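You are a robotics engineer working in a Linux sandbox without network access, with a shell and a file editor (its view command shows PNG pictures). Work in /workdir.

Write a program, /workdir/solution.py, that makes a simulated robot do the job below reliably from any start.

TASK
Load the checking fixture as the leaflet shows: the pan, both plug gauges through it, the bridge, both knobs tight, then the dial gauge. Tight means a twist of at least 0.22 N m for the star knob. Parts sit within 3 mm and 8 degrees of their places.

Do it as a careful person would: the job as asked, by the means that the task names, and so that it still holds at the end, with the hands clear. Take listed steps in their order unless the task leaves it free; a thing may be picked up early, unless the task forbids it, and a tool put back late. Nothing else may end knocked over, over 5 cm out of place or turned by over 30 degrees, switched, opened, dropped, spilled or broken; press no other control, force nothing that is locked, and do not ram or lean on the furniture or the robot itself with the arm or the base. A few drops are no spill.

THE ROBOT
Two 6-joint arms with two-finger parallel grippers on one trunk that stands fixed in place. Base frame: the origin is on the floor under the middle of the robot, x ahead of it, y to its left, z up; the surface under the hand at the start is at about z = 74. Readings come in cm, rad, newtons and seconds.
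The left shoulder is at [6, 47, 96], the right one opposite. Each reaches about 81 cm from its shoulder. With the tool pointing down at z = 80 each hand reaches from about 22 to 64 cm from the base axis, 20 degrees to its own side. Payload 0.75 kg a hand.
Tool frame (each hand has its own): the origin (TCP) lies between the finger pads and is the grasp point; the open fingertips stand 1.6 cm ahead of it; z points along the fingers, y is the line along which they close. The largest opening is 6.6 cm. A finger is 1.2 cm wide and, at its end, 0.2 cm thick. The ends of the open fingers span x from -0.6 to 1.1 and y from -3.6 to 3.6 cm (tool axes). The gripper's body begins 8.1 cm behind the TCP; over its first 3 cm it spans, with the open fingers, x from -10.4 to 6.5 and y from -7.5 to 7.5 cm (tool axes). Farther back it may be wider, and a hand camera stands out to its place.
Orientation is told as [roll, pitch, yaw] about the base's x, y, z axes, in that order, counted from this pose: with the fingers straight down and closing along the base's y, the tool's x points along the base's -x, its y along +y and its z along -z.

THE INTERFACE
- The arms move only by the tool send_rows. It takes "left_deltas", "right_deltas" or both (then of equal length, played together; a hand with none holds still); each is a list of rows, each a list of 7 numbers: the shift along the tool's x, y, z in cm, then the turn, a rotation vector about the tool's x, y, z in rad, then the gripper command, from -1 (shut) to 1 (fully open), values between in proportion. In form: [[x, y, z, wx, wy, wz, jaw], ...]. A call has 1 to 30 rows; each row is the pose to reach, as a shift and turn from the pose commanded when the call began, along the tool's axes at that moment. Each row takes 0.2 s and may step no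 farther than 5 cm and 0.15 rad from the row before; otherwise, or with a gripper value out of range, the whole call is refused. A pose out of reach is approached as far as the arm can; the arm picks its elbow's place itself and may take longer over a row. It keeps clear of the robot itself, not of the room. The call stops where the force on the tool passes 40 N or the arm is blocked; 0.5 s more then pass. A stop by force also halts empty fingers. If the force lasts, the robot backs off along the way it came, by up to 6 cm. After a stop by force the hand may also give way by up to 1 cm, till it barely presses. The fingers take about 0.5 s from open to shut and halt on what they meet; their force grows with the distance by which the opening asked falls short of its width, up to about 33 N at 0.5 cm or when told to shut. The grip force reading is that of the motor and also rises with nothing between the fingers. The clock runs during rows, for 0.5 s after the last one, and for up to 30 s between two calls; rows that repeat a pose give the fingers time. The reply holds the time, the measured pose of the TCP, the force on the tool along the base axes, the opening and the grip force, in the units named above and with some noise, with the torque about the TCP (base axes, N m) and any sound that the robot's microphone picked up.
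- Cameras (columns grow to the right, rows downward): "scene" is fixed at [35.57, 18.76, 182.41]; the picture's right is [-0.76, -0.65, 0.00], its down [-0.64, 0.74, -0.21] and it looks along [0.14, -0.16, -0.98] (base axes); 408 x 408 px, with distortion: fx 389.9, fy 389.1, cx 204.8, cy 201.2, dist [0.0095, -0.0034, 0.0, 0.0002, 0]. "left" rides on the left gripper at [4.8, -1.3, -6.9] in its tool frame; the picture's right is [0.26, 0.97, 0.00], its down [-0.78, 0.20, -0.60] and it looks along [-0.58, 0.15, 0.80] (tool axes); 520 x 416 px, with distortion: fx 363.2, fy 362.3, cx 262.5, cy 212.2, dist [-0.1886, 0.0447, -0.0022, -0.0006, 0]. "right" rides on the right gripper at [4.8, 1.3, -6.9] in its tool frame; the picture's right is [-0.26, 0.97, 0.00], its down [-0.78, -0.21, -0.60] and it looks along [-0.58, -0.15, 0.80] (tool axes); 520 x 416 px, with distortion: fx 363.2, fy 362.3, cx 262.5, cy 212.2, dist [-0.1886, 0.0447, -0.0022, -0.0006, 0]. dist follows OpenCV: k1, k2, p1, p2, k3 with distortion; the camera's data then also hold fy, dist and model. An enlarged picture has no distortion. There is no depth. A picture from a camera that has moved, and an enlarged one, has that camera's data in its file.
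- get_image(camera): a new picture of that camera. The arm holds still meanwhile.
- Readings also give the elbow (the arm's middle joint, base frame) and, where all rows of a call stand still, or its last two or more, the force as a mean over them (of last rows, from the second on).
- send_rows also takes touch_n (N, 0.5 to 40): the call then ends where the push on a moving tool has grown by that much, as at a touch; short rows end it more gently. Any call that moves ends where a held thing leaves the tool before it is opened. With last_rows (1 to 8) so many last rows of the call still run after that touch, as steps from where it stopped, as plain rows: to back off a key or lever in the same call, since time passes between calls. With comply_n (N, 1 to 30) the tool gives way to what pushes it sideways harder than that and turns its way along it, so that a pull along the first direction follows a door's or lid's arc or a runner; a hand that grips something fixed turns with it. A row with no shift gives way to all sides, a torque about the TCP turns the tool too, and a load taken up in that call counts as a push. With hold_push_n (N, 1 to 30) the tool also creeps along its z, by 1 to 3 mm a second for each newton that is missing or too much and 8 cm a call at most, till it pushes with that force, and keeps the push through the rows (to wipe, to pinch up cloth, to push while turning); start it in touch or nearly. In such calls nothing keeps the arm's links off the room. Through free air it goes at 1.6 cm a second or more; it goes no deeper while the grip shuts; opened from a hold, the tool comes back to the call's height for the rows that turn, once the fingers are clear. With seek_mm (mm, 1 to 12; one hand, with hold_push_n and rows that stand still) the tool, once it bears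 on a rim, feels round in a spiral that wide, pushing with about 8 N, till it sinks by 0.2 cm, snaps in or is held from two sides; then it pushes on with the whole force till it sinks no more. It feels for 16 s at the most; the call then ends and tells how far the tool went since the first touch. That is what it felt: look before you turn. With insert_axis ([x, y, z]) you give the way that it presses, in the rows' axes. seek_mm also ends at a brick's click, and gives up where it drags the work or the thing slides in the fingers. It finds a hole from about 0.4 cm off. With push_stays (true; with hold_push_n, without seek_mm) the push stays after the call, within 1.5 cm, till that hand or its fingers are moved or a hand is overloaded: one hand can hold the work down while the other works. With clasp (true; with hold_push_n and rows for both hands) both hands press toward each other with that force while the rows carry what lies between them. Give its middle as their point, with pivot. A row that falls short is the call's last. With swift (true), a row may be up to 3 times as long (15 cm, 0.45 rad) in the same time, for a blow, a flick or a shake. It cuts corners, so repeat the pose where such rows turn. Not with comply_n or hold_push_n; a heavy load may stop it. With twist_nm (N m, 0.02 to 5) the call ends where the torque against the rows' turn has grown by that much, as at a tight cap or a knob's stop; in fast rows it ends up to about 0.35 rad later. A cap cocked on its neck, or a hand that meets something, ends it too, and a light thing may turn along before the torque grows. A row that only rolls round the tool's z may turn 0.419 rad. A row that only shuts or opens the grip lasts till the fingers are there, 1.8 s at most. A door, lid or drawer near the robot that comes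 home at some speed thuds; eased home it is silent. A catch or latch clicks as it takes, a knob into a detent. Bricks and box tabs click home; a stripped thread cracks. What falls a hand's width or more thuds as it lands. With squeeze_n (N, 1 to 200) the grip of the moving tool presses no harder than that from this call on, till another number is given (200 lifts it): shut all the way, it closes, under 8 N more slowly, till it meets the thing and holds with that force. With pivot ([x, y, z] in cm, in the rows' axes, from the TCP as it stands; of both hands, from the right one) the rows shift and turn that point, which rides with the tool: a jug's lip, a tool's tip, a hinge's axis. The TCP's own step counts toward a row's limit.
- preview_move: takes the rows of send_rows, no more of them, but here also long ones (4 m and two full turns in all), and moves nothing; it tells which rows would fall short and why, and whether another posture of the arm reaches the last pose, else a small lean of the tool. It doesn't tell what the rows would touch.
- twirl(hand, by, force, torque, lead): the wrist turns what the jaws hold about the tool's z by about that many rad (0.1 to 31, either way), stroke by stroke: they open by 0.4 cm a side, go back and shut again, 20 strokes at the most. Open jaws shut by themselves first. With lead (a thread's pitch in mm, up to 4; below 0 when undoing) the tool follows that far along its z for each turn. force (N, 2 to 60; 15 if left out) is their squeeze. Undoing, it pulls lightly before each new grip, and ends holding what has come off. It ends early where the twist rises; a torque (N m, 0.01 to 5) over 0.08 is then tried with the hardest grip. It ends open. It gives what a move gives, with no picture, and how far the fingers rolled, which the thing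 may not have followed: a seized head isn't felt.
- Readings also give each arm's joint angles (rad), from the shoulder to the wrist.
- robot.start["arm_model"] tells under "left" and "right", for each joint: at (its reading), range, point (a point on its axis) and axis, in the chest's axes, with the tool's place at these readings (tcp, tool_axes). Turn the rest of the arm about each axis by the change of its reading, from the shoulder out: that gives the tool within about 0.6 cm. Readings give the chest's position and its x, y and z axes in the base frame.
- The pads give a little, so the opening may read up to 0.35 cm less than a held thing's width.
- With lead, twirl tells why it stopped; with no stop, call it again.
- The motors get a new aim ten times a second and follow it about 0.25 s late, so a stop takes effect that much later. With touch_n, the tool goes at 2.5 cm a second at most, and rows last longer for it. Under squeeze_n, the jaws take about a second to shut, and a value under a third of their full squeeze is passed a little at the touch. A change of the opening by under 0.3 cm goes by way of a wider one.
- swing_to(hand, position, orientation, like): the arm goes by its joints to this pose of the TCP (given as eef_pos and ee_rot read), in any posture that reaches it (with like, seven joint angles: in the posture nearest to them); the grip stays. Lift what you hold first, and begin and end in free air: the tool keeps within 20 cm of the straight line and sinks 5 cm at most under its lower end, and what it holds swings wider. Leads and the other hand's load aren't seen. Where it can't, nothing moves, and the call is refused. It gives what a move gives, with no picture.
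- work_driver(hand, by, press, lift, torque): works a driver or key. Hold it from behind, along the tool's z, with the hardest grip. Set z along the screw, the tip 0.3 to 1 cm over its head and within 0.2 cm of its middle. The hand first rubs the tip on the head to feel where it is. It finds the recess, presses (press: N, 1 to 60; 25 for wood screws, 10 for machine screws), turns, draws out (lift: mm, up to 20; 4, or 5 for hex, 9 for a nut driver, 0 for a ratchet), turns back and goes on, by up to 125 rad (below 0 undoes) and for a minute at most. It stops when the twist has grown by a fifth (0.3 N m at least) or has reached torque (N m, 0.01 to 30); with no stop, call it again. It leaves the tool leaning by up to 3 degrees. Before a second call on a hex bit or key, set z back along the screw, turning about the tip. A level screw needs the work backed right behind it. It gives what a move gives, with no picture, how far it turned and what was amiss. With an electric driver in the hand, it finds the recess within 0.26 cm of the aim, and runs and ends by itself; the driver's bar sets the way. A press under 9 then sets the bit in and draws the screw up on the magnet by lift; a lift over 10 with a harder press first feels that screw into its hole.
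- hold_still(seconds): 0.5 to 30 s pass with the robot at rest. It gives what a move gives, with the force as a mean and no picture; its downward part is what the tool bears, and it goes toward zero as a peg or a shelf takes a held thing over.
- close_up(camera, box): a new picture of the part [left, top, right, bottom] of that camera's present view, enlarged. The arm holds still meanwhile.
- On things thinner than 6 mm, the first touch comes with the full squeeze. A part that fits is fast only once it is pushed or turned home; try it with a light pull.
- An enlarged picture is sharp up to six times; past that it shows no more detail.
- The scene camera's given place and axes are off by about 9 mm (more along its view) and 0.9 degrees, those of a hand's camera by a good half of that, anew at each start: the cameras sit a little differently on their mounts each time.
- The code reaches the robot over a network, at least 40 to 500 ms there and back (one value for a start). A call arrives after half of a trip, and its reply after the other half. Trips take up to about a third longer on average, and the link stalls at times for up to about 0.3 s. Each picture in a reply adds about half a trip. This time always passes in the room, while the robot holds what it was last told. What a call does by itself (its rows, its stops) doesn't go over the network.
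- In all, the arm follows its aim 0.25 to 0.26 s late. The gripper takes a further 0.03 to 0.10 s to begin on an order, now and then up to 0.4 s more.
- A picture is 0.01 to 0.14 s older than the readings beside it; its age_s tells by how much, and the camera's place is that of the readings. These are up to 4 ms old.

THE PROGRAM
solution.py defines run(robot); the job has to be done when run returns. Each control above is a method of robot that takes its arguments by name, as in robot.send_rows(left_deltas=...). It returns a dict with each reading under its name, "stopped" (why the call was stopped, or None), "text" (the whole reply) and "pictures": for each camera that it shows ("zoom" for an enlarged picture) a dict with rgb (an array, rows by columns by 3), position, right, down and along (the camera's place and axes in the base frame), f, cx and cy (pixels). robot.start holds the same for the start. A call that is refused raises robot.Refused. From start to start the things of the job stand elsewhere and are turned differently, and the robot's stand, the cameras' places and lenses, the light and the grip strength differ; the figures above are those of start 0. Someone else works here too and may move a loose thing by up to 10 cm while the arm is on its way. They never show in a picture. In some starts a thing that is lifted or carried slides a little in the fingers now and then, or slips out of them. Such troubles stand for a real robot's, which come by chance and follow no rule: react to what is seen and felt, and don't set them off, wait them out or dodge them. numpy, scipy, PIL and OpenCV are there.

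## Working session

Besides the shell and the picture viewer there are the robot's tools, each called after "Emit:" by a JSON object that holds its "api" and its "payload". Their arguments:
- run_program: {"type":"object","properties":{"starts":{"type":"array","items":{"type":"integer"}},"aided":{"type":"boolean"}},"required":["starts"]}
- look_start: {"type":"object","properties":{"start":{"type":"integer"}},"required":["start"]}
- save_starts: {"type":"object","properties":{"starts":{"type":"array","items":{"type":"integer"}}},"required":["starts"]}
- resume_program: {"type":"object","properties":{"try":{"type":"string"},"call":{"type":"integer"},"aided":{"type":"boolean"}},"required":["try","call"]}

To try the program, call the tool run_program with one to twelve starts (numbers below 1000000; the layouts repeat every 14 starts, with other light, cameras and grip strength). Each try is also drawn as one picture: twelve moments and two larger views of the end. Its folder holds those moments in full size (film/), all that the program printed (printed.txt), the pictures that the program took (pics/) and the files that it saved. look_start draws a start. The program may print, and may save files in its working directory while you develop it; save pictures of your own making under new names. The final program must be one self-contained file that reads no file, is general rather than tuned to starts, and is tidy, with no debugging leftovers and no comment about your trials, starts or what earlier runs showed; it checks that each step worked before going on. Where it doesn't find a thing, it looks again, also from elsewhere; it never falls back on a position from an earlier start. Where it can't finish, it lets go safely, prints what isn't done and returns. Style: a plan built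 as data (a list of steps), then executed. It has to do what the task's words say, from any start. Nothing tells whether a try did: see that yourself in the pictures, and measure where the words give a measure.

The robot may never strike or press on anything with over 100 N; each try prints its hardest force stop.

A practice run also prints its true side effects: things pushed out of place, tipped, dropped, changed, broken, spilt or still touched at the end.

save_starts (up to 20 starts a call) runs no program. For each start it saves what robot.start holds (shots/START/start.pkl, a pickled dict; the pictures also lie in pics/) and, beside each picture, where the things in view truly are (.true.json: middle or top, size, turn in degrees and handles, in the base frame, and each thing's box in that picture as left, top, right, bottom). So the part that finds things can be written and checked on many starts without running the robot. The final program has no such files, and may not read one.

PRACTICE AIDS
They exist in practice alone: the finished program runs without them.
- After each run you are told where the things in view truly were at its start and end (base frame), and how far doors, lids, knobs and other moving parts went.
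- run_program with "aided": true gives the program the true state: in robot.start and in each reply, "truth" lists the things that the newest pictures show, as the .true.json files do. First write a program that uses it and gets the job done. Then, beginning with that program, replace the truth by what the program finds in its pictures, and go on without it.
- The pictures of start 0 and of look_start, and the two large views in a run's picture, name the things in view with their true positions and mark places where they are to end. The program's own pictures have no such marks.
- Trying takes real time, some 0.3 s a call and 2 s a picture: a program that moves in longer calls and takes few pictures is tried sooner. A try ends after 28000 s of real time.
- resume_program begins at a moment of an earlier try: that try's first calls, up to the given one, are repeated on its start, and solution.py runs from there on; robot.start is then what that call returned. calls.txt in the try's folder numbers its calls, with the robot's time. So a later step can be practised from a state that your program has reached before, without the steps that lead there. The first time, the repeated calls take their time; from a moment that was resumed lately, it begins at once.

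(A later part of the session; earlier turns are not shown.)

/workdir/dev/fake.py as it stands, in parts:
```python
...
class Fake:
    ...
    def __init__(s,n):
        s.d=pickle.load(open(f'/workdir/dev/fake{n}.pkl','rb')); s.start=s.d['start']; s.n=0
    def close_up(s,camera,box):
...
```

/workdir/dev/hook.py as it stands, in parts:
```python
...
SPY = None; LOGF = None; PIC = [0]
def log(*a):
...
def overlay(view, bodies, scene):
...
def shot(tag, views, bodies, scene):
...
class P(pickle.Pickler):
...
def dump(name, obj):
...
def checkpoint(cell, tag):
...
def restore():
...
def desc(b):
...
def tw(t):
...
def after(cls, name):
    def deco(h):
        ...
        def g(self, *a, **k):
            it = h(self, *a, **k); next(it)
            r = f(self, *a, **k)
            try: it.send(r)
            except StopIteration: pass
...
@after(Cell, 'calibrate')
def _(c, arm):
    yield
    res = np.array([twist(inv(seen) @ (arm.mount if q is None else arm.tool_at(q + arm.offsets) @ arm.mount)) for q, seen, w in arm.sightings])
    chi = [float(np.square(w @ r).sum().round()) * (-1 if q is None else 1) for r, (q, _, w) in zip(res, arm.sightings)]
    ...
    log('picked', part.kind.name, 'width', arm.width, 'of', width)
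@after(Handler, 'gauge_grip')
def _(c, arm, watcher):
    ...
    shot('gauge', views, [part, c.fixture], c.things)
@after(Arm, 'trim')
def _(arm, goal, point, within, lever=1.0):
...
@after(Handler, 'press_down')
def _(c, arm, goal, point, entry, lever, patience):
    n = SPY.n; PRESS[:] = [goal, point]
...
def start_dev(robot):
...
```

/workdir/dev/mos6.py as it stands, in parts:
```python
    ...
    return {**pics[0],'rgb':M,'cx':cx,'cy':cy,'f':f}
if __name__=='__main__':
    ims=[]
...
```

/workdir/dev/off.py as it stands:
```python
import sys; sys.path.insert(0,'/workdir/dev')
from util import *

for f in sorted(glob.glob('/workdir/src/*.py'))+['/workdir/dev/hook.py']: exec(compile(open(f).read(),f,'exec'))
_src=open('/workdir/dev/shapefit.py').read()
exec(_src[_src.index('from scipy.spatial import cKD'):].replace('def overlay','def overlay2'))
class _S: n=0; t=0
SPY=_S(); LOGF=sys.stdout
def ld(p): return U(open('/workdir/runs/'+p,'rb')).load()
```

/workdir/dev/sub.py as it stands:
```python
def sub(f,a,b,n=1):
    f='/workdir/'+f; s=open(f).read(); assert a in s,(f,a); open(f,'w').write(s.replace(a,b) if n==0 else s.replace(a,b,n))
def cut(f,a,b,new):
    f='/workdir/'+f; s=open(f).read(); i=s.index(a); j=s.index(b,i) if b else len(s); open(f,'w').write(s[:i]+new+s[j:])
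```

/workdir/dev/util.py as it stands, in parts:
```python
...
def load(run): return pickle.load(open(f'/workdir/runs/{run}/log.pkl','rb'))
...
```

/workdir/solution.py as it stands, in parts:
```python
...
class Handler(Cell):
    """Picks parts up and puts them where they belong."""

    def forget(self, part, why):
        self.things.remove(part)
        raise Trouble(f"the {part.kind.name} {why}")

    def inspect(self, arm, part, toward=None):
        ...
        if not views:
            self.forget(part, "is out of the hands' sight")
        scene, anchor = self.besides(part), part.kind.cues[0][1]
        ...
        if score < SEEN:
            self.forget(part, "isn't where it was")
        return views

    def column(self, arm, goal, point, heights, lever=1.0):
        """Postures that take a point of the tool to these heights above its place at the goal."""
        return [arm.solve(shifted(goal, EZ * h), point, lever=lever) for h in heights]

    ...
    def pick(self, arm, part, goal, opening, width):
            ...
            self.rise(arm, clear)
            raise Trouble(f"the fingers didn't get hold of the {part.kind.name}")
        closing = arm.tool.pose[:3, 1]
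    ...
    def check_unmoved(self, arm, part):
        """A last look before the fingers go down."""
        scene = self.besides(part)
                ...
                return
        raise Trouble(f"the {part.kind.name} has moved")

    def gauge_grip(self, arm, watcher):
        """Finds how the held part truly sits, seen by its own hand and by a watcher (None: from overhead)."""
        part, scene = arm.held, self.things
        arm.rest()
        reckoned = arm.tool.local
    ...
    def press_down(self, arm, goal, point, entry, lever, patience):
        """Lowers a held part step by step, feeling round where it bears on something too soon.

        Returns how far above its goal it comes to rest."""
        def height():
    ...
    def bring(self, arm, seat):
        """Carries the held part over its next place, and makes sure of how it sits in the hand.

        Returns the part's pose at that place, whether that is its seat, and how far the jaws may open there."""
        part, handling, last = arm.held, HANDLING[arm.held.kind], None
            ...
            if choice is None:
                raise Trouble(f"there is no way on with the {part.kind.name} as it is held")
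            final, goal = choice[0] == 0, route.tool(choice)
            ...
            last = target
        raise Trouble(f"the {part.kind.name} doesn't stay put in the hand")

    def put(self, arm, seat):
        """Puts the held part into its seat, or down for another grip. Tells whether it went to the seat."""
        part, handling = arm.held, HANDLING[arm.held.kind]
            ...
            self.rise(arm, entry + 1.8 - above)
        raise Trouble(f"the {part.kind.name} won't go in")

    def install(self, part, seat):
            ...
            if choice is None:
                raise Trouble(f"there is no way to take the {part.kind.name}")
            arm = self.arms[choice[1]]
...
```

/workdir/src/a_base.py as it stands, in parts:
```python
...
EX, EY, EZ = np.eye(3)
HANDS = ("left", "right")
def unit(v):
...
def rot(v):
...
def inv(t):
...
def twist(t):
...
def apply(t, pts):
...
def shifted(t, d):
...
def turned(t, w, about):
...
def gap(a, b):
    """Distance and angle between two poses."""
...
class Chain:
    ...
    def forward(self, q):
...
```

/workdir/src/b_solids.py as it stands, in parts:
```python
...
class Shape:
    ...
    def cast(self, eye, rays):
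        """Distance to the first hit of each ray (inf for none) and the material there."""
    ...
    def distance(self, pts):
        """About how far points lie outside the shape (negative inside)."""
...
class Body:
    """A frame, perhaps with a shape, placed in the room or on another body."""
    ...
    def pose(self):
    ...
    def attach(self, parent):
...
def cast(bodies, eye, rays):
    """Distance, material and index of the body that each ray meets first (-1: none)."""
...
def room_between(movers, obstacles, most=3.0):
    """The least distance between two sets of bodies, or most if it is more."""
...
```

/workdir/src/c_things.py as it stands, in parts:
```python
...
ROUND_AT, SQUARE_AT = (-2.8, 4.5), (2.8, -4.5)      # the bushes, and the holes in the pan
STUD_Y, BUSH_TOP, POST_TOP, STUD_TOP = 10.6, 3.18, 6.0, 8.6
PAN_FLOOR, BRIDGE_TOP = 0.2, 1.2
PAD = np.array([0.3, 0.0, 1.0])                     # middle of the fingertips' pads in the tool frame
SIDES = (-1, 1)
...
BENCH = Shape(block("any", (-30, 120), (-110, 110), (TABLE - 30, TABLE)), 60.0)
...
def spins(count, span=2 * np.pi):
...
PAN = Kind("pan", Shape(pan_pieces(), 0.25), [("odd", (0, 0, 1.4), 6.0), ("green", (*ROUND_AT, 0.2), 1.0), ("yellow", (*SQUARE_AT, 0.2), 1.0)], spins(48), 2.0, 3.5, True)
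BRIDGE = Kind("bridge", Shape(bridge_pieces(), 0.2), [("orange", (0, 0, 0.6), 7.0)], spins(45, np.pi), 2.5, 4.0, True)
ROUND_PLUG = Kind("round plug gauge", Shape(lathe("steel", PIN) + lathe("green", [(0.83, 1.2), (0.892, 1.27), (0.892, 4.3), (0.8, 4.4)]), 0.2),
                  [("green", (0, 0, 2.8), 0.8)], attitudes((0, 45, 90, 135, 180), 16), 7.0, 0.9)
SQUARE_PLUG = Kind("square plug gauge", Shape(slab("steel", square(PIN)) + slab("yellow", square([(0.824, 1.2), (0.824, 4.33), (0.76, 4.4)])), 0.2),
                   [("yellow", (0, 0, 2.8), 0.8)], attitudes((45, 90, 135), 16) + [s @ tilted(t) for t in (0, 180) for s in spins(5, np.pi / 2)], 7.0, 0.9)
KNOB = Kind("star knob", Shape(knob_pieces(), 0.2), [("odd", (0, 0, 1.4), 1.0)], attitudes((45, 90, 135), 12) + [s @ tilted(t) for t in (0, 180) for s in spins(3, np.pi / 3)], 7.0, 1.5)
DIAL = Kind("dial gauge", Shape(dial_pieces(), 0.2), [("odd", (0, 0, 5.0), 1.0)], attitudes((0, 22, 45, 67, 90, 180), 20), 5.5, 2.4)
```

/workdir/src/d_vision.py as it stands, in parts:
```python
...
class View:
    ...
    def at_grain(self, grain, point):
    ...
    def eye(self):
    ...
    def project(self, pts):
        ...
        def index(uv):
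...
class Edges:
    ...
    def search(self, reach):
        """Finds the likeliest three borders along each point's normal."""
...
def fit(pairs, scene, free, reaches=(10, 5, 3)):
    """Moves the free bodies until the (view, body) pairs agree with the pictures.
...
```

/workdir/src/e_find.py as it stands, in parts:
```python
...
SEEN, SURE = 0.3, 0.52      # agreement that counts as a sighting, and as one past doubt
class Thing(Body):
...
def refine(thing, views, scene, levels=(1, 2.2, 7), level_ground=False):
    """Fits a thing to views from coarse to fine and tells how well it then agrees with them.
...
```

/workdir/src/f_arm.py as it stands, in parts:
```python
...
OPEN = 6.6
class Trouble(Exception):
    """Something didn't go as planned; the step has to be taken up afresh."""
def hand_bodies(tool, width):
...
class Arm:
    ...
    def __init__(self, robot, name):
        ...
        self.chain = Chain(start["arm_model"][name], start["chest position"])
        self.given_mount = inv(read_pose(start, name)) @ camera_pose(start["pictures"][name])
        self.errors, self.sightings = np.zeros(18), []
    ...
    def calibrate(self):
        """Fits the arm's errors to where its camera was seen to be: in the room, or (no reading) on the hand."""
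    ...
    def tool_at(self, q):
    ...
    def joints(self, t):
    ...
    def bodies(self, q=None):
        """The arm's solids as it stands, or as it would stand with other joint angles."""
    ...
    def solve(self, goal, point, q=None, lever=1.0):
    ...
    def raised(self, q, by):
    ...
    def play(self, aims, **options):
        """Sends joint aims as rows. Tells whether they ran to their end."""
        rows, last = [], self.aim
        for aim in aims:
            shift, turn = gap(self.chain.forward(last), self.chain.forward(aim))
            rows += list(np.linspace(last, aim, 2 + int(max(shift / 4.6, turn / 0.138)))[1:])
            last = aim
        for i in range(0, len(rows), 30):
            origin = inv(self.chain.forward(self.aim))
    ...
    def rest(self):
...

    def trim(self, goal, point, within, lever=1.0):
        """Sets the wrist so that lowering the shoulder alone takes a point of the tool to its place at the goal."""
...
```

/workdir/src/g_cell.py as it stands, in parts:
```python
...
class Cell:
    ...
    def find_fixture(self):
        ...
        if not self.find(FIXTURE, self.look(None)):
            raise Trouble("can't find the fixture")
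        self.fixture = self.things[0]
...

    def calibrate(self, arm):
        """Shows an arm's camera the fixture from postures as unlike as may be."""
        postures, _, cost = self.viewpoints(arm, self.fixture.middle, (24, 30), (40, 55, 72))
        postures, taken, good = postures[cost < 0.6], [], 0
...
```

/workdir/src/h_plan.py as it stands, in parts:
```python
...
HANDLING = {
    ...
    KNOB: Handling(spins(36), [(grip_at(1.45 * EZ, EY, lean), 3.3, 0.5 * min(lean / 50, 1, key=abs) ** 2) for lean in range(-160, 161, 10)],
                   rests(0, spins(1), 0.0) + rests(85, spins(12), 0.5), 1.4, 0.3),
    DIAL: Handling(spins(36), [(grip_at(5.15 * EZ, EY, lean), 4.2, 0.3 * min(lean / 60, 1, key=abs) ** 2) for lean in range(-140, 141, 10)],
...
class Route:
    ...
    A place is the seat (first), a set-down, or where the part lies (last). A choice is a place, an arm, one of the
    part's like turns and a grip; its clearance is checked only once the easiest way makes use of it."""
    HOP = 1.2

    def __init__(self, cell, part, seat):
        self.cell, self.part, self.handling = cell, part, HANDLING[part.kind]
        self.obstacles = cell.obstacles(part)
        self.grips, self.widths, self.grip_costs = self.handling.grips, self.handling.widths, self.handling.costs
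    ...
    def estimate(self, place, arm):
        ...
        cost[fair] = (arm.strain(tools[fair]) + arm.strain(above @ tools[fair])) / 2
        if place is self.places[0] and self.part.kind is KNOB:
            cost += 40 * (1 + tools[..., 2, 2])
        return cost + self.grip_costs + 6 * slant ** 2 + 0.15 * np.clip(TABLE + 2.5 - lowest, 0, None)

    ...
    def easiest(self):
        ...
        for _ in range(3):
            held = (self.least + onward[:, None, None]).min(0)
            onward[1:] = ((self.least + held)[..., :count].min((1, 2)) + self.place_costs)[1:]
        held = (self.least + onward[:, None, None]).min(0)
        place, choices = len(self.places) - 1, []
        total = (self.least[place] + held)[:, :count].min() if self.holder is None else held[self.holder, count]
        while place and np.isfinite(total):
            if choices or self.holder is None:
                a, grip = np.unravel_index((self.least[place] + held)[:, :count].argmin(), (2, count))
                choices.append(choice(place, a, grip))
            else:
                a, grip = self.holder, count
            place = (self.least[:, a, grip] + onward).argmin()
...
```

View /workdir/dev/t.png

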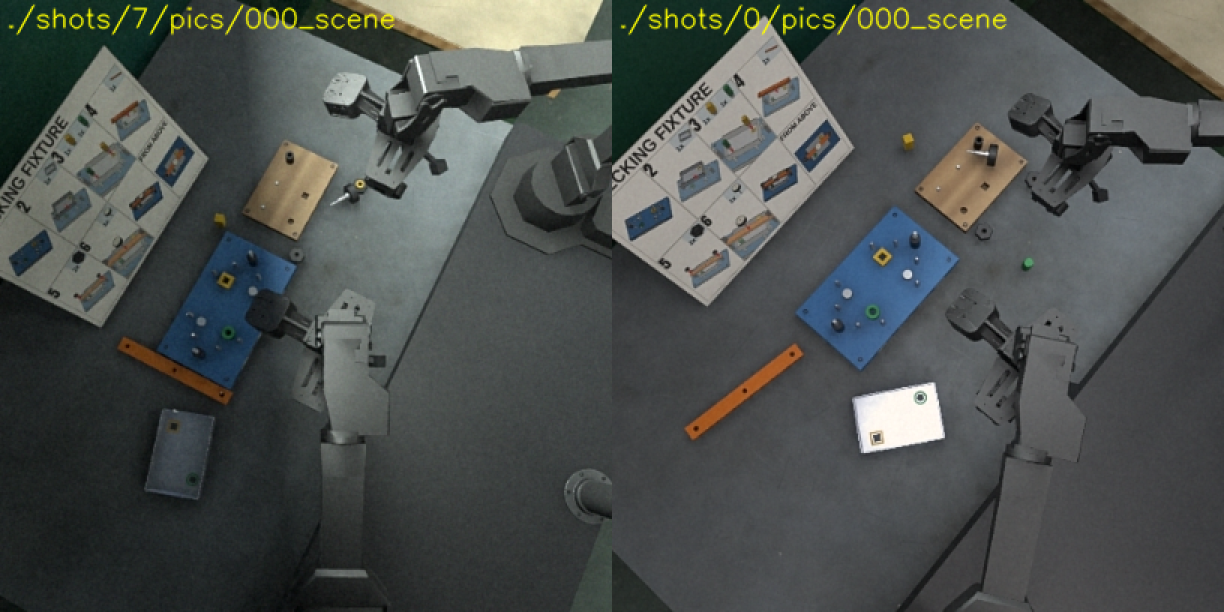

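```bash
cd /workdir && PYTHONPATH=dev python3 - <<'E'
from sub import *
# ---- arm
sub('src/f_arm.py','''        rows, last = [], self.aim
        for aim in aims:
            shift, turn = gap(self.chain.forward(last), self.chain.forward(aim))
            rows += list(np.linspace(last, aim, 2 + int(max(shift / 4.6, turn / 0.138)))[1:])
''','''        rows, last = [], self.aim
        only_rolls = np.abs(np.array(aims) - last)[:, :5].max() < 1e-6
        for aim in aims:
            shift, turn = gap(self.chain.forward(last), self.chain.forward(aim))
            rows += list(np.linspace(last, aim, 2 + int(max(shift / 4.6, turn / (0.41 if only_rolls else 0.138))))[1:])
''')
sub('src/f_arm.py','''    def trim(self''','''    def settle(self, goal, point, within=0.15):
        """Takes a point of the tool the last millimetres to its place at the goal; returns how far above that it ends."""
        for turn in range(7):
            off = apply(self.tool.pose, point) - apply(goal, point)
            moving = self.WRIST * (np.hypot(*off[:2]) > within) * 0.6 + np.eye(6)[1] * (abs(off[2]) > 0.22)
            if turn == 6 or not moving.any():
                return off[2]
            q = self.solve(shifted(goal, EZ * off[2] * (0.4 - 0.2 * turn if moving[1] else 1)), point)
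            self.urge(q, moving)

    def spin(self, axis, point, by, pace, **options):
        """Turns the tool about a line of its own, by pace rad a row. Tells whether it went all the way."""
        tool = self.tool.pose
        angles = np.linspace(0, by, int(abs(by) / pace) + 2)
        path = self.joints(np.array([tool @ turned(np.eye(4), axis * a, point) for a in angles]))
        way = np.clip(np.diff(path, axis=0) / 0.002, -1, 1)
        return self.play(list(self.aim + path[1:] - path[0] + way * self.DRAG), **options)

    def trim(self''')
# ---- planner
sub('src/h_plan.py','''        if place is self.places[0] and self.part.kind is KNOB:
            cost += 40 * (1 + tools[..., 2, 2])
''','')
sub('src/h_plan.py','rests(85, spins(12), 0.5), 1.4, 0.3)','rests(85, spins(12), 0.5), 0.7, 0.3)')
sub('src/h_plan.py','''    def __init__(self, cell, part, seat):
        self.cell, self.part, self.handling = cell, part, HANDLING[part.kind]
''','''    def __init__(self, cell, part, seat, aside=False):
        self.cell, self.part, self.handling, self.aside = cell, part, HANDLING[part.kind], aside
''')
sub('src/h_plan.py','''        total = (self.least[place] + held)[:, :count].min() if self.holder is None else held[self.holder, count]
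        while place and np.isfinite(total):
            if choices or self.holder is None:
                a, grip = np.unravel_index((self.least[place] + held)[:, :count].argmin(), (2, count))
''','''        total = (self.least[place] + held)[:, :count].min() if self.holder is None else held[self.holder, count]
        while place and np.isfinite(total):
            if choices or self.holder is None:
                held = (self.least + onward[:, None, None]).min(0)
                a, grip = np.unravel_index((self.least[place] + held)[:, :count].argmin(), (2, count))
''')
sub('src/h_plan.py','''        held = (self.least + onward[:, None, None]).min(0)
        place, choices''','''        onward[0] = np.inf if self.aside else 0.0
        held = (self.least + onward[:, None, None]).min(0)
        place, choices''')
sub('src/h_plan.py','''            choices.append(choice(place, a, grip))
        return total''','''            choices.append(choice(place, a, grip))
            onward[0] = 0.0
        return total''')
sub('src/h_plan.py','''makes use of it."""''','''makes use of it.
    With aside, the way has to begin with a set-down."""''')
sub('src/h_plan.py','''        return cost + self.grip_costs +''','''        if place is self.places[0]:
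            cost += 2.5 * (1 + tools[..., 2, 2]) ** 2
        return cost + self.grip_costs +''')
sub('src/g_cell.py','''    def calibrate(self, arm):
        """Shows an arm's camera the fixture from postures as unlike as may be."""
''','''    def calibrate(self, hand):
        """Shows a hand's camera the fixture from postures as unlike as may be."""
        arm = self.arms[HANDS.index(hand)]
''')
E
cat > src/i_work.py <<'E'


# ---------------------------------------------------------------- picking and placing
def top_of(body):
    return apply(body.pose, body.shape.points)[:, 2].max()


class Handler(Cell):
    """Picks parts up and puts them where they belong."""

    def forget(self, part, why):
        self.things.remove(part)
        raise Trouble(f"the {part.kind.name} {why}")

    def nearest_arm(self, point):
        return min(self.arms, key=lambda arm: np.linalg.norm(arm.shoulder - point))

    def inspect(self, arm, part, toward=None):
        """Settles where a part lies, from two close looks."""
        other, size, views = self.other(arm), part.shape.radius, []
        if room_between([part], other.bodies(), 18.0) < 18.0:
            self.park(other)
        arm.opening = OPEN
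        for _ in range(2):
            if self.go_and_see(arm, part, 0.6 * size + np.array([18, 24]), (40, 55, 70, 85), [v.eye for v in views], toward):
                views.append(self.look(arm, part.middle, 2 * size + 7))
        if not views:
            self.forget(part, "is out of the hands' sight")
        scene, anchor = self.besides(part), part.kind.cues[0][1]
        spot = apply(part.pose, anchor)
        found = [(refine(part, views, scene, level_ground=part.kind.flat), part.local)]
        for order in (views, views[::-1]):
            if not part.kind.flat or max(score for score, _ in found) < SEEN + 0.1:
                found.append(search(part.kind, order, scene, order[0].project(spot), anchor))
        score, part.local = max(found, key=lambda t: t[0])
        if part.kind.flat:
            found.append((refine(part, views, scene, levels=(2.2, 7)) - 0.06, part.local))
            score, part.local = max(found, key=lambda t: t[0])
        if score < SEEN:
            self.forget(part, "isn't where it was")
        return views

    def column(self, arm, goal, point, heights, lever=1.0):
        """Postures that take a point of the tool to these heights above its place at the goal."""
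        return [arm.solve(shifted(goal, EZ * h), point, lever=lever) for h in heights]

    def rise(self, arm, by):
        arm.glide(self.column(arm, arm.tool.pose, PAD, np.linspace(0, by, 6)[1:]), 0.3)

    def check_unmoved(self, arm, part):
        """A last look before the fingers go down."""
        scene = self.besides(part)
        for camera in (arm, None):
            view, twin = self.look(camera, part.middle, 2 * part.shape.radius + 6), Thing(part.kind, part.pose)
            score = refine(twin, [view], scene, levels=(3, 7))
            if score > SEEN - 0.05 and np.linalg.norm(twin.middle - part.middle) < (0.4 if camera else 1.0):
                return
        raise Trouble(f"the {part.kind.name} has moved")

    def pick(self, arm, part, goal, opening, width):
        clear = top_of(part) - apply(goal, PAD)[2] + 3.2
        arm.opening = min(opening, OPEN)
        self.travel(arm, arm.solve(shifted(goal, EZ * clear), PAD, arm.joints(goal)))
        arm.glide(self.column(arm, goal, PAD, [clear, clear - 1.2]), 0.25)
        arm.rest()
        self.check_unmoved(arm, part)
        arm.glide(self.column(arm, goal, PAD, np.linspace(clear - 1.6, 0.9, 4)), 0.15)
        arm.glide(self.column(arm, goal, PAD, [0.5, 0.1]), 0.08)
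        above = arm.settle(goal, PAD)
        arm.rest()
        if above < 0.5:
            arm.set_jaws(0.0)
        if above >= 0.5 or arm.width < 0.07 or abs(arm.width + 0.1 - width) > 0.6:
            arm.set_jaws(opening)
            self.rise(arm, clear)
            raise Trouble(f"the fingers didn't get hold of the {part.kind.name}")
        closing = arm.tool.pose[:3, 1]
        part.local = shifted(part.local, closing * (closing @ (apply(arm.tool.pose, PAD) - apply(goal, PAD))))
        part.attach(arm.grip)
        arm.held = part
        self.rise(arm, 4.5)
        self.gauge_grip(arm, None)

    def gauge_grip(self, arm, watcher):
        """Finds how the held part truly sits, seen by its own hand and by a watcher (None: from overhead).

        Tells whether it was made out."""
        part, scene = arm.held, self.things
        arm.rest()
        if arm.width < 0.07:
            raise Trouble(f"the {part.kind.name} has slipped out")
        reckoned = arm.tool.local
        views = [self.look(arm), self.look(watcher, part.middle - EZ, 2 * part.shape.radius + 6)]
        free = {views[1].camera: (0.1, 0.1, 0.1, 0.003, 0.003, 0.003), arm.tool: (0.05, 0.05, 0.05, 0.002, 0.002, 0.002)}
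        ground = [(v, self.fixture) for v in views + [self.look(watcher, self.fixture.middle, 30.0)]] if watcher else []
        if ground:
            fit(ground, scene, free, (8, 4))
        tried = []
        for pivot in (0.0, -0.3, 0.3, -0.6, 0.6, -1.0, 1.0):
            arm.grip.local = pose(rot(EY * pivot), PAD)
            for level in (1, 2.2, 5):
                fit([(v.at_grain(part.kind.grain * level, part.middle), part) for v in views], scene,
                    {arm.grip: (0.5, 0.1, 0.5, 0.1, 0.3, 0.1)}, (5, 3))
            tried.append((agreement(views, part, scene), arm.grip.local))
            if tried[-1][0] > SURE - 0.1:
                break
        arm.grip.local = max(tried, key=lambda t: t[0])[1]
        fit(ground + [(v, part) for v in views], scene, free | {arm.grip: (0.2, 0.2, 0.2, 0.05, 0.05, 0.05)}, (5, 3))
        made_out = agreement(views, part, scene) > SEEN
        if made_out:
            part.attach(None)
        arm.tool.local, arm.grip.local = reckoned, pose(p=PAD)
        part.attach(arm.grip)
        return made_out

    def press_down(self, arm, goal, point, entry, lever):
        """Lowers a held part step by step, feeling round where it bears on something too soon.

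        Returns how far above its goal it comes to rest."""
        def height():
            return (apply(arm.tool.pose, point) - apply(goal, point))[2]
        start, lowest, stalls, extra = arm.q, height(), 0, np.zeros(6)
        while lowest > -0.15 and stalls < (2 if lowest < 0.2 else 18 if entry else 4):
            spiral = 0.05 * np.sqrt(max(stalls - 2, 0)) * np.array([np.cos(1.2 * stalls), np.sin(1.2 * stalls), np.sin(0.8 * stalls)])
            aim = shifted(goal, [*spiral[:2], np.clip(height() - 0.3 * (stalls == 0), 0, entry)])
            q = arm.solve(turned(aim, EZ * spiral[2] / max(lever, 2), apply(aim, point)), point, lever=lever)
            extra = np.clip(0.7 * extra + 0.5 * (q - arm.q), -0.012, 0.012) * arm.WRIST * (stalls > 0)
            q[:3] = start[0], arm.raised(arm.q, -min(0.22 + 0.12 * stalls, 0.55))[1], start[2]
            if not arm.urge(q + extra, np.eye(6)[1] + 0.6 * arm.WRIST):
                break
            stalls, lowest = (0, height()) if height() < lowest - 0.1 else (stalls + 1, lowest)
        return height()

    def release(self, arm, opening):
        part = arm.held
        arm.rest()
        part.attach(None)
        arm.held = None
        arm.set_jaws(opening)
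        self.rise(arm, top_of(part) - apply(arm.tool.pose, PAD)[2] + 3.2)

    def bring(self, arm, seat, aside):
        """Carries the held part over its next place, and makes sure of how it sits in the hand.

        Returns the part's pose at that place, whether that is its seat, how far the jaws may open there, and who watches."""
        part, handling, last, eyes = arm.held, HANDLING[arm.held.kind], None, []
        for _ in range(6):
            route = Route(self, part, seat, aside or len(eyes) > 2)
            choice = route.first()
            if choice is None:
                raise Trouble(f"there is no way on with the {part.kind.name} as it is held")
            final, goal = choice[0] == 0, route.tool(choice)
            target, entry = goal @ inv(arm.tool.pose) @ part.pose, handling.entry * final
            if last is not None and gap(target, last)[0] < 1.0 and gap(target, last)[1] < 0.6:
                return target, final, route.openings[choice], watcher
            hover = entry + 2.6 + 0.2 * part.shape.radius
            self.travel(arm, arm.solve(shifted(goal, EZ * hover), PAD, arm.joints(shifted(goal, EZ * entry))))
            watcher = self.other(arm)
            if not (final and self.go_and_see(watcher, part, (30, 38, 46), (18, 30, 45), eyes + [arm.camera.pose[:3, 3]], room=8.0)):
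                watcher = None
            last = target
            if not self.gauge_grip(arm, watcher) and final:
                last, eyes = None, eyes + [self.other(arm).camera.pose[:3, 3]]
        raise Trouble(f"the {part.kind.name} doesn't stay put in the hand")

    def put(self, arm, seat, aside):
        """Puts the held part into its seat, or down for another grip. Tells whether it went to the seat."""
        part, handling = arm.held, HANDLING[arm.held.kind]
        target, final, opening, watcher = self.bring(arm, seat, aside)
        entry, lever, free = handling.entry * final, handling.lever, True

        def at_entry():
            inside = inv(arm.tool.pose) @ part.pose
            return shifted(target, EZ * entry) @ inv(inside), inside[:3, 3]

        def askew():
            goal, point = at_entry()
            return gap(arm.tool_at(arm.solve(goal, point, lever=lever)), goal)[1]

        for _ in range(6):
            if free:
                goal, point = at_entry()
                if askew() > 0.012:
                    arm.glide([arm.solve(shifted(goal, EZ * 2.4), point, arm.joints(goal))], 0.3)
                arm.glide(self.column(arm, goal, point, [2.0, 1.0], lever), 0.15)
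                if final and self.gauge_grip(arm, watcher) and askew() > 0.05:
                    continue
                arm.trim(*at_entry(), 0.12 if final else 0.3, lever)
            goal, point = at_entry()
            above = self.press_down(arm, shifted(goal, -EZ * entry), point, entry, lever)
            if above < 0.42 * entry or not final:
                self.release(arm, opening)
                if final:
                    self.locate(part, [arm, None] + [watcher] * bool(watcher))
                return final
            self.rise(arm, entry + 2.0 - above)
            self.gauge_grip(arm, watcher)
            free = part.lowest > target[2, 3] + entry
        if not free:
            self.release(arm, opening)
        raise Trouble(f"the {part.kind.name} won't go in")

    def locate(self, part, cameras):
        """Finds a part anew near where it should be: with the cameras as they stand, else by going closer."""
        views, reckoned = [self.look(camera, part.middle, 2 * part.shape.radius + 5) for camera in cameras], part.local
        if refine(part, views, self.besides(part), levels=(2.2, 4, 7)) < SEEN + 0.05:
            part.local = reckoned
            self.inspect(self.nearest_arm(part.middle), part)

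    def shove(self, part):
        """Pushes a hemmed-in part toward the open with shut fingers."""
        walls = [b for b in self.obstacles(part) if b.shape is not BENCH]

        def slid(by):
            return Body(part.shape, shifted(part.pose, by + 0.3 * EZ))
        tight, pushes = room_between([slid(0)], walls, 0.3) - 0.2, []
        for way in (self.fixture.pose @ spins(72))[:, :3, 0]:
            for length in np.arange(1.5, 19, 1.5):
                there = slid(way * length)
                if room_between([there], walls, 0.3) < tight:
                    break
                if min(b.shape.distance(apply(inv(b.pose), [there.middle]))[0] for b in walls) > 4.5:
                    far = np.linalg.norm(self.nearest_arm(there.middle).shoulder - there.middle)
                    pushes.append((length + max(far - 62, 0), way, np.clip(length, 3, 9)))
                    break
        tips = np.array([0.3, 0, 1.6])
        turns = np.array([s @ grip_at(0 * EZ, EY, lean) for s in spins(24) for lean in range(-50, 51, 10)])[:, :3, :3]
        for _, way, length in sorted(pushes, key=lambda p: p[0])[:24]:
            behind = 30 - cast([part], part.middle - 30 * way, way[None])[0][0]
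            start = (part.middle - way * (max(behind, 0) + 1.5)) * [1, 1, 0] + EZ * (part.lowest + 0.5)
            tools = np.array([[pose(r, start + way * s - r @ tips) for s in np.linspace(0, length + 1, 6)] for r in turns])
            arm = self.nearest_arm(start)
            cost = arm.strain(tools).max(1) + turns[:, 2, 2]
            for line in tools[np.argsort(cost)[:min(np.isfinite(cost).sum(), 40)]]:
                hands = [hand_bodies(Body(None, tool), 0.0) for tool in line]
                if room_between(hands[0], [part], 0.3) >= 0.3 and all(room_between(hand, walls, 0.35) >= 0.35 for hand in hands):
                    arm.opening = 0.0
                    self.travel(arm, arm.solve(shifted(line[0], 7 * EZ), tips, arm.joints(line[0])))
                    self.check_unmoved(arm, part)
                    arm.glide(self.column(arm, line[0], tips, [5, 3, 1.5, 0.3]), 0.15)
                    arm.settle(line[0], tips)
                    arm.glide(arm.joints(line), 0.1)
                    self.rise(arm, 7.0)
                    self.forget(part, "has been pushed clear")
        raise Trouble(f"there is no way to take the {part.kind.name}")
E
cat > src/j_job.py <<'E'


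# ---------------------------------------------------------------- the job
class Seat:
    """Where in the fixture a kind of part goes."""

    def __init__(self, kind, at):
        self.kind, self.at = kind, np.array(at)


PITCH, THREAD = 0.125, 0.7          # a knob slips onto its stud until this much of the way is left to screw
KNOB_FOOT = BUSH_TOP + 2.8 + BRIDGE_TOP
SEATS = {"pan": Seat(PAN, (0, 0, BUSH_TOP)),
         "round plug": Seat(ROUND_PLUG, (*ROUND_AT, BUSH_TOP + PAN_FLOOR - 1.2)),
         "square plug": Seat(SQUARE_PLUG, (*SQUARE_AT, BUSH_TOP + PAN_FLOOR - 1.2)),
         "bridge": Seat(BRIDGE, (0, 0, BUSH_TOP + 2.8)),
         "left knob": Seat(KNOB, (0, STUD_Y, KNOB_FOOT + THREAD)),
         "right knob": Seat(KNOB, (0, -STUD_Y, KNOB_FOOT + THREAD)),
         "dial": Seat(DIAL, (0, 0, KNOB_FOOT - 3.78))}
TIPS = np.array([0.0, 0.0, 0.9])    # where a knob's grip sits between the fingers while they turn it


class Job(Handler):
    def __init__(self, robot):
        super().__init__(robot)
        self.seated = {}

    def seat(self, name):
        return self.fixture.pose @ pose(p=SEATS[name].at)

    def loose(self, kinds=LOOSE):
        return [t for t in self.besides(*self.seated.values()) if t.kind in kinds]

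    def cost(self, part, name, aside=False):
        route = Route(self, part, self.seat(name), aside)
        route.first()
        return route.total

    def first_seat(self, part):
        return next(name for name, seat in SEATS.items() if seat.kind is part.kind and name not in self.seated)

    def sits(self, part, name, lower=0.0):
        """Whether a part, as last seen, is in a seat (or so much lower)."""
        seat = shifted(self.seat(name), -EZ * lower)
        return (np.linalg.norm(part.middle - apply(seat, part.shape.centre)) < 0.24
                and min(gap(part.pose, seat @ turn)[1] for turn in HANDLING[part.kind].alike) < 0.13)

    def move(self, part, name, aside=False):
        """Takes a part one grip farther on its way. Tells whether that put it into its seat."""
        seat, arm = self.seat(name), next((arm for arm in self.arms if arm.held is part), None)
        if arm is None:
            route = Route(self, part, seat, aside)
            choice = route.first()
            arm = self.arms[choice[1]] if choice else self.nearest_arm(part.middle)
            self.inspect(arm, part, arm.joints(route.tool(choice)) if choice else None)
            if self.sits(part, name):
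                return True
            route = Route(self, part, seat, aside)
            choice = route.first()
            if choice is None:
                self.make_room(part, aside)
                return False
            arm = self.arms[choice[1]]
            self.pick(arm, part, route.tool(choice), route.openings[choice], route.widths[choice[3]])
        return self.put(arm, seat, aside) and self.sits(part, name)

    def make_room(self, part, only_shove):
        """Takes the nearest loose thing away from a part that can't be gripped, or else pushes the part clear."""
        near = {t: room_between([part], [t], 4.0) for t in self.loose() if t is not part and not only_shove}
        for other in sorted(near, key=near.get):
            if near[other] < 4.0 and np.isfinite(self.cost(other, self.first_seat(other), aside=True)):
                self.move(other, self.first_seat(other), aside=True)
                return
        self.shove(part)

    def free_hands(self, keep=None):
        """Sets down what the hands hold, except for one kind of part."""
        for arm in self.arms:
            if arm.held and arm.held.kind is not keep:
                self.move(arm.held, self.first_seat(arm.held), aside=True)

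    def fetch_early(self):
        """Brings into the open each part that the loaded fixture would put out of easy reach."""
        self.free_hands()
        if self.missing():
            self.survey()
        lying, later = {part: part.local for part in self.loose()}, {}
        for name, seat in SEATS.items():
            costs = {part: self.cost(part, name) for part in self.loose([seat.kind]) if part not in later}
            part = min(costs, key=costs.get)
            later[part], part.local = (name, costs[part]), self.seat(name)
        for part, local in lying.items():
            part.local = local
        for part, (name, cost) in later.items():
            if cost > 2.0 and self.cost(part, name, aside=True) < cost - 0.3:
                self.move(part, name, aside=True)

    def install(self, name):
        """Takes a part to its seat, in as many grips as that takes, and sees that it sits there."""
        kind = SEATS[name].kind
        self.free_hands(keep=kind)
        for _ in range(6):
            if not self.loose([kind]):
                self.survey([kind])
            parts = [arm.held for arm in self.arms if arm.held] or self.loose([kind])
            part = parts[0] if len(parts) == 1 else min(parts, key=lambda p: self.cost(p, name))
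            if self.move(part, name):
                self.seated[name] = part
                return
        raise Trouble(f"the {kind.name} gets no nearer to its seat")

    # the knobs
    def stroke(self, centre):
        """The longest turn that a hand can give a knob: the arm, its tool's poses on the way, and the turn's axis in the tool."""
        options, around = [], spins(72, -4 * np.pi)
        for arm in self.arms:
            inward = np.cross(unit((centre - arm.shoulder) * [1, 1, 0]), EZ)
            for tip, lean in [(t, 0) for t in range(9)] + [(4, l * i) for l in range(12, 49, 4) for i in SIDES]:
                grip = grip_at(0 * EZ, EY, lean)[:3, :3]
                tools = pose(rot(inward * np.radians(tip)), centre) @ around @ pose(grip, -grip @ TIPS)
                strain, q = arm.strain(tools), arm.joints(tools)
                runs, count = ndimage.label(np.isfinite(strain[1:] + strain[:-1]) & (np.abs(np.diff(q, axis=0)).max(1) < 0.5))
                if count:
                    run = np.nonzero(runs == np.bincount(runs)[1:].argmax() + 1)[0][1:]
                    merit = np.log(len(run) + 0.01) - tip / 30 - abs(lean) / 45 - 0.8 * strain[run].max(initial=0)
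                    options.append((merit, arm, tools[run], grip.T @ -EZ))
        obstacles = [b for b in self.obstacles() if b not in self.seated.values() and b is not self.fixture]
        for _, arm, tools, axis in sorted(options, key=lambda o: -o[0]):
            if len(tools) > 3 and all(self.room(arm, q, obstacles, 1.0) >= 1.0 for q in arm.joints(tools[::2])):
                return arm, tools, axis
        raise Trouble("no hand has room to turn the knob")

    def screw(self, name, twist_nm):
        """Runs a knob down its stud: to just short of the bridge, or on until it holds against a twist."""
        knob, foot = self.seated[name], self.seat(name)[2, 3] - THREAD
        left = float(np.clip(knob.pose[2, 3] - foot, 0, THREAD))
        arm, tools, axis = self.stroke(self.seat(name)[:3, 3] + EZ * (1.45 + left - THREAD))
        tools, span, rolls = pose(p=-EZ * left) @ tools, (len(tools) - 1) * np.pi / 18, axis[2] > 0.999
        self.park(self.other(arm))
        arm.opening = 5.6
        self.travel(arm, arm.solve(shifted(tools[0], EZ * (left + 4.0)), TIPS, arm.joints(shifted(tools[0], EZ * left))))
        arm.glide(self.column(arm, tools[0], TIPS, left + np.array([3.0, 2.0, 1.0, 0.3])), 0.15)
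        tight = False
        while not tight and left > (-0.5 if twist_nm else 0.1):
            arm.settle(shifted(tools[0], EZ * max(left, 0)), TIPS, 0.2)
            arm.rest()
            arm.set_jaws(0.0)
            if not 2.7 < arm.width < 3.6:
                break
            if left > THREAD - PITCH:
                arm.urge(arm.raised(arm.q, -0.15), np.eye(6)[1])
            before = arm.q[5]
            tight = not arm.spin(axis, TIPS, span, 0.06 if left < 0.2 else 0.35 if rolls else 0.12, twist_nm=0.3)
            left -= PITCH * (max(arm.q[5] - before, before - arm.q[5]) if tight else span) / (2 * np.pi)
            if tight:
                tight = self.wring(arm, axis, twist_nm)
            arm.rest()
            arm.set_jaws(5.6)
            if tight:
                break
            if rolls:
                arm.play([arm.aim + np.eye(6)[5] * (before - arm.q[5])] * 2)
            else:
                path = arm.joints(pose(p=EZ * (max(left, 0) + 0.3)) @ tools)
                arm.glide(path[np.abs(path[:, 5] - arm.q[5]).argmin()::-1], 0.9)
        arm.set_jaws(5.6)
        self.rise(arm, 4.0)
        knob.local = shifted(knob.local, EZ * (foot + (0 if tight else max(left, 0)) - knob.pose[2, 3]))
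        self.inspect(arm, knob)
        if twist_nm and not (tight and self.sits(knob, name, THREAD)):
            raise Trouble(f"the {name} isn't tight on the bridge")

    def wring(self, arm, axis, twist_nm):
        """Turns a gripped knob on by small steps. Tells whether it came to hold against the twist."""
        arm.rest()
        for _ in range(30):
            arm.spin(axis, TIPS, 0.02, 0.02)
            if arm.torque[2] > twist_nm:
                return True
        return False

    # the end
    def look_over(self):
        """Takes the hands away, and sees from overhead that every part is still in its seat."""
        for arm in self.arms:
            self.park(arm)
        view = self.look(None, self.fixture.middle, 30.0)
        for name, part in self.seated.items():
            twin = Thing(part.kind, part.pose)
            score = refine(twin, [view], self.besides(part), levels=(3, 7))

    def recover(self):
        """After a trouble: a part that has left the fingers has to be found anew."""
        for arm in self.arms:
            if arm.held:
                arm.rest()
                if arm.width < 0.07:
                    self.things.remove(arm.held)
                    arm.held = None

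    def attempt(self, action, *args, tries=8):
        """Does a step, taking it up again after each trouble. Tells whether it got done."""
        for _ in range(tries):
            try:
                self.recover()
                action(self, *args)
                return True
            except (Trouble, self.robot.Refused) as trouble:
                print("Trying again:", trouble)
        return False

    def withdraw(self):
        for arm in self.arms:
            self.park(arm)


PLAN = [
    ("find the fixture", Job.find_fixture),
    ("calibrate the left arm", Job.calibrate, "left"),
    ("calibrate the right arm", Job.calibrate, "right"),
    ("get all parts within reach", Job.fetch_early),
    ("seat the pan", Job.install, "pan"),
    ("put the round plug gauge through the pan", Job.install, "round plug"),
    ("put the square plug gauge through the pan", Job.install, "square plug"),
    ("lay the bridge over the studs", Job.install, "bridge"),
    ("put the left knob on its stud", Job.install, "left knob"),
    ("run the left knob down", Job.screw, "left knob", 0.0),
    ("put the right knob on its stud", Job.install, "right knob"),
    ("tighten the right knob", Job.screw, "right knob", 0.55),
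    ("tighten the left knob", Job.screw, "left knob", 0.55),
    ("stand the dial gauge in the bridge", Job.install, "dial"),
    ("check the loaded fixture", Job.look_over),
]


def run(robot):
    job = Job(robot)
    for number, (_, action, *args) in enumerate(PLAN):
        if not job.attempt(action, *args):
            job.attempt(Job.free_hands, tries=3)
            job.attempt(Job.withdraw, tries=2)
            print("Not done:", "; ".join(step[0] for step in PLAN[number:]))
            return
    print("The fixture is loaded.")
E
PYTHONPATH=dev python3 - <<'E'
from sub import *
sub('dev/hook.py','''def _(c, arm):
    yield
    res =''','''def _(c, hand):
    yield
    arm = c.arms[HANDS.index(hand)]
    res =''')
cut('dev/hook.py',"@after(Handler, 'gauge_grip')","@after(Arm, 'trim')",'''LOOKS = []; LAST = {}
@after(Cell, 'look')
def _(c, *a, **k):
    v = yield
    LOOKS.append(v); del LOOKS[:-4]
_agreement = agreement
def agreement(views, body, scene):
    s = _agreement(views, body, scene); LAST['score'] = s
    if LAST.get('draw'): LAST['im'] = [overlay(v, [body], scene) for v in views]
    return s
def save(tag, ims):
    os.makedirs('dbg', exist_ok=True); cv2.imwrite(f'dbg/{SPY.n:04d}_{tag}.jpg', np.hstack(ims)[:, :, ::-1], [1, 90])
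@after(Handler, 'gauge_grip')
def _(c, arm, watcher):
    part = arm.held; b = inv(arm.grip.pose) @ part.pose; LAST['draw'] = True
    ok = yield
    LAST['draw'] = False
    log('gauge', 'W' if watcher else 'S', desc(part), f"score {LAST['score']:.2f}", 'change', tw(inv(arm.grip.pose) @ part.pose @ inv(b)) if ok else 'REJECTED')
    save('gauge', LAST['im'])
@after(Handler, 'locate')
def _(c, part, cams):
    b = part.middle
    yield
    log('located', desc(part), 'in fixture', apply(inv(c.fixture.pose), part.pose[:3, 3]), 'moved', part.middle - b, f"score {LAST['score']:.2f}")
    shot('locate', LOOKS[-len(cams):], [part], c.things)
@after(Arm, 'settle')
def _(arm, goal, point, within=0):
    n = SPY.n
    yield
    log('settle', SPY.n - n, (apply(arm.tool.pose, point) - apply(goal, point)) * 10)
@after(Arm, 'spin')
def _(arm, axis, point, by, pace, **k):
    q0, w0 = arm.q, arm.width
    r = yield
    log(f'spin {by:.2f} went {arm.q[5] - q0[5]:.3f} lag5 {np.degrees(arm.reading - arm.aim)[5]:.2f} T', arm.torque, 'F', SPY.last[arm.name + '_wrist_force'], 'w', w0, arm.width)
@after(Job, 'stroke')
def _(c, centre):
    arm, tools, axis = yield
    log('stroke', arm.name, (len(tools) - 1) * 10, axis, 'lean', np.degrees(np.arccos(-tools[[0, len(tools) // 2, -1], 2, 2])))
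@after(Job, 'sits')
def _(c, part, name, lower=0.0):
    r = yield
    d = part.middle - apply(c.seat(name), part.shape.centre) + EZ * lower
    if np.linalg.norm(d) < 3: log('sits', name, r, d * 10)
_print = print
def print(*a, **k):
    if 'file' in k or LOGF is None or LOGF is sys.stdout: return _print(*a, **k)
    log('PRINT', *a)
''')
sub('dev/hook.py','def _(c, arm, goal, point, entry, lever, patience):','def _(c, arm, goal, point, entry, lever):')
sub('dev/hook.py','''            r = f(self, *a, **k)
''','''            try: r = f(self, *a, **k)
            except Trouble:
                LAST['draw'] = False
                if name in ('inspect', 'check_unmoved'): shot('FAIL' + name, LOOKS[-2:], [a[1]], self.things); log('fail', name, desc(a[1]), LAST.get('score'))
                raise
''')
sub('dev/hook.py','LOOKS = []; LAST = {}\n','''LOOKS = []; LAST = {}
@after(Handler, 'check_unmoved')
def _(*a):
    yield
''')
E
cat > exp/main.py <<'E'
def run(robot):
    spy=start_dev(robot)
    try:
        if robot.start['time_s']>1: job=restore()
        else: job=Job(spy); job.step=0
        while job.step<len(PLAN):
            title,action,*args=PLAN[job.step]; log('STEP',title)
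            if not job.attempt(action,*args):
                job.attempt(Job.free_hands, tries=3); job.attempt(Job.withdraw, tries=2)
                log('NOT DONE',title); _print('NOT DONE',title); return
            job.step+=1
            if job.step>2: checkpoint(job,title)
        log('ALL DONE'); _print('ALL DONE')
    except Exception:
        log(traceback.format_exc()); _print('CRASH')
E
./b.sh && cd dev && cat > t_plan.py <<'E'
from off import *
class Fake:
    class Refused(Exception): pass
    def __init__(s,n):
        s.d=pickle.load(open(f'/workdir/dev/fake{n}.pkl','rb')); s.start=s.d['start']; s.n=0
    def close_up(s,camera,box):
        s.n+=1
        if list(box)==[0,0,408,408]: return {'pictures':{'zoom':s.d['whole']}}
        b=s.d['big']; l,t,r,bo=[int(round(x*6)) for x in box]; k=408/(r-l); assert l>=0 and t>=0 and r<=2448 and bo<=2448
        rgb=cv2.resize(b['rgb'][t:bo,l:r],(408,408),interpolation=cv2.INTER_AREA)
        if k<.9: rgb=np.clip(cv2.GaussianBlur(rgb,(0,0),.7)+np.random.randn(408,408,3)*2,0,255).astype(np.uint8)
        return {'pictures':{'zoom':{**b,'rgb':rgb,'f':b['f']*k,'cx':(b['cx']-l)*k,'cy':(b['cy']-t)*k}}}
if __name__=='__main__':
  for s in ([int(a) for a in sys.argv[1:]] or (14,16,17,18,20,21,25,7)):
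    R=Fake(s); c=Job(R); c.park=lambda a:None; print('==',s)
    import off; off.LOGF=open('/dev/null','w'); c.find_fixture(); off.LOGF=sys.stdout
    true={14:(58.5,4),25:(52,-21),18:(52,-1),20:(52,-1)}.get(s)
    if true:
        for a in c.arms: a.base=pose(p=(*(c.fixture.pose[:2,3]-true),0))
    c.survey=lambda *a: print('missing',[k.name for k in c.missing()])
    c.move=lambda p,n,aside: print('EARLY',desc(p))
    try: c.fetch_early()
    except Exception as e: print(repr(e))
    for n in ('left knob','right knob'): c.stroke(c.seat(n)[:3,3]+EZ*1.45)
    c.robot=None; del c.park,c.survey,c.move
    for a in c.arms: a.robot=None
    with open(f'job{s}.pkl','wb') as f: P(f).dump(c)
E
OMP_NUM_THREADS=1 python3 t_plan.py 14 18 21 2>&1 | cut -c8-230
```

```text
route pan 0.8 l@49(43,17) lean24 a24 o1.8 c0.3 > l@0(54,6) lean24 a24 o1.8 c0.5
route round  2.3 r@53(40,-16) lean1 a0 o1.8 c0.0 > r@14(31,-4) lean0 a0 o1.8 c0.0 > l@14(31,-4) lean20 a20 o1.8 c0.0 > l@0(56,10) lean20 a20 o0.7 c0.7
route square 3.8 r@65(73,-20) lean40 a40 o1.8 c1.3 > r@0(61,1) lean40 a40 o0.7 c2.4
route bridge 3.1 l@19(64,36) lean6 a6 o1.8 c0.2 > l@14(55,40) lean6 a6 o1.8 c0.0 > l@14(55,40) lean42 a42 o1.8 c0.6 > l@0(58,6) lean42 a42 o1.8 c1.0
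route star k 1.4 r@53(50,-30) lean1 a0 o1.8 c0.0 > r@14(31,-4) lean0 a0 o1.8 c0.0 > l@14(31,-4) lean20 a20 o1.8 c0.1 > l@0(58,16) lean20 a20 o1.8 c0.1
route star k 1.4 r@53(51,-16) lean0 a0 o1.8 c0.0 > r@14(31,-4) lean0 a0 o1.8 c0.0 > l@14(31,-4) lean20 a20 o1.8 c0.1 > l@0(58,16) lean20 a20 o1.8 c0.1
route star k 0.5 r@53(50,-16) lean30 a30 o1.8 c0.2 > r@0(58,-5) lean30 a30 o1.8 c0.2
route dial g 1.6 r@97(58,-28) lean39 a50 o1.8 c0.8 > r@0(58,5) lean50 a50 o1.8 c0.8
route round  1.6 r@53(40,-16) lean1 a0 o1.8 c0.0 > r@14(31,-4) lean0 a0 o1.8 c0.0 > l@14(31,-4) lean20 a20 o1.8 c0.0 > l@0(56,10) lean20 a20 o1.8 c0.0
ound  [ 40.2  -15.9   76.21] tilt 1.0
route square 6.3 r@65(73,-20) lean40 a40 o1.8 c1.2 > r@18(31,-5) lean40 a40 o1.8 c0.9 > l@18(31,-4) lean40 a40 o1.8 c1.1 > l@0(61,1) lean40 a40 o1.8 c1.6
route bridge 3.1 l@16(64,36) lean6 a6 o1.8 c0.2 > l@11(55,40) lean6 a6 o1.8 c0.0 > l@11(55,40) lean42 a42 o1.8 c0.6 > l@0(58,6) lean42 a42 o1.8 c1.0
stroke left 300 [0. 0. 1.] lean [8. 8. 8.]
stroke right 80 [0.53 0.   0.85] lean [35.04 36.   35.25]

route pan 0.6 l@17(51,21) lean16 a16 o1.8 c0.2 > l@0(50,-1) lean16 a16 o1.8 c0.4
route round  0.8 l@53(39,2) lean9 a10 o1.8 c0.0 > l@0(51,3) lean10 a10 o1.2 c0.7
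route square 1.0 r@65(47,-30) lean30 a30 o1.8 c0.1 > r@0(56,-6) lean30 a30 o0.7 c0.9
route bridge 0.6 l@19(60,29) lean36 a36 o1.8 c0.2 > l@0(54,-1) lean36 a36 o1.8 c0.4
route star k inf 
route star k 1.3 r@53(64,-34) lean10 a10 o1.8 c0.0 > r@1(31,-2) lean10 a10 o1.8 c0.0 > l@1(31,-2) lean10 a10 o1.8 c0.0 > l@0(55,9) lean10 a10 o1.8 c0.0
route star k inf 
route dial g 0.9 r@97(43,-18) lean36 a30 o1.8 c0.8 > r@0(54,-2) lean30 a30 o1.8 c0.1
route star k inf 
stroke left 300 [0. 0. 1.] lean [5. 5. 5.]
stroke right 300 [0. 0. 1.] lean [2. 2. 2.]

route pan 1.1 l@37(44,26) lean24 a24 o1.8 c0.5 > l@0(50,-1) lean24 a24 o1.8 c0.6
route round  0.8 l@53(42,-4) lean20 a20 o1.8 c0.0 > l@0(52,3) lean20 a20 o0.7 c0.8
route square 1.4 r@65(65,-16) lean33 a30 o1.8 c0.4 > r@0(57,-6) lean30 a30 o1.2 c1.0
route bridge inf 
route star k inf 
route star k 1.4 r@53(48,-17) lean4 a0 o1.8 c0.0 > r@1(31,1) lean0 a0 o1.8 c0.0 > l@1(31,1) lean10 a10 o1.8 c0.0 > l@0(55,9) lean10 a10 o1.8 c0.2
route star k inf 
route dial g 0.9 r@97(44,-35) lean50 a40 o1.8 c0.5 > r@0(54,-2) lean40 a40 o1.8 c0.4
route bridge inf 
route star k inf 
stroke left 300 [0. 0. 1.] lean [8. 8. 8.]
stroke right 290 [0. 0. 1.] lean [7. 7. 7.]
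```

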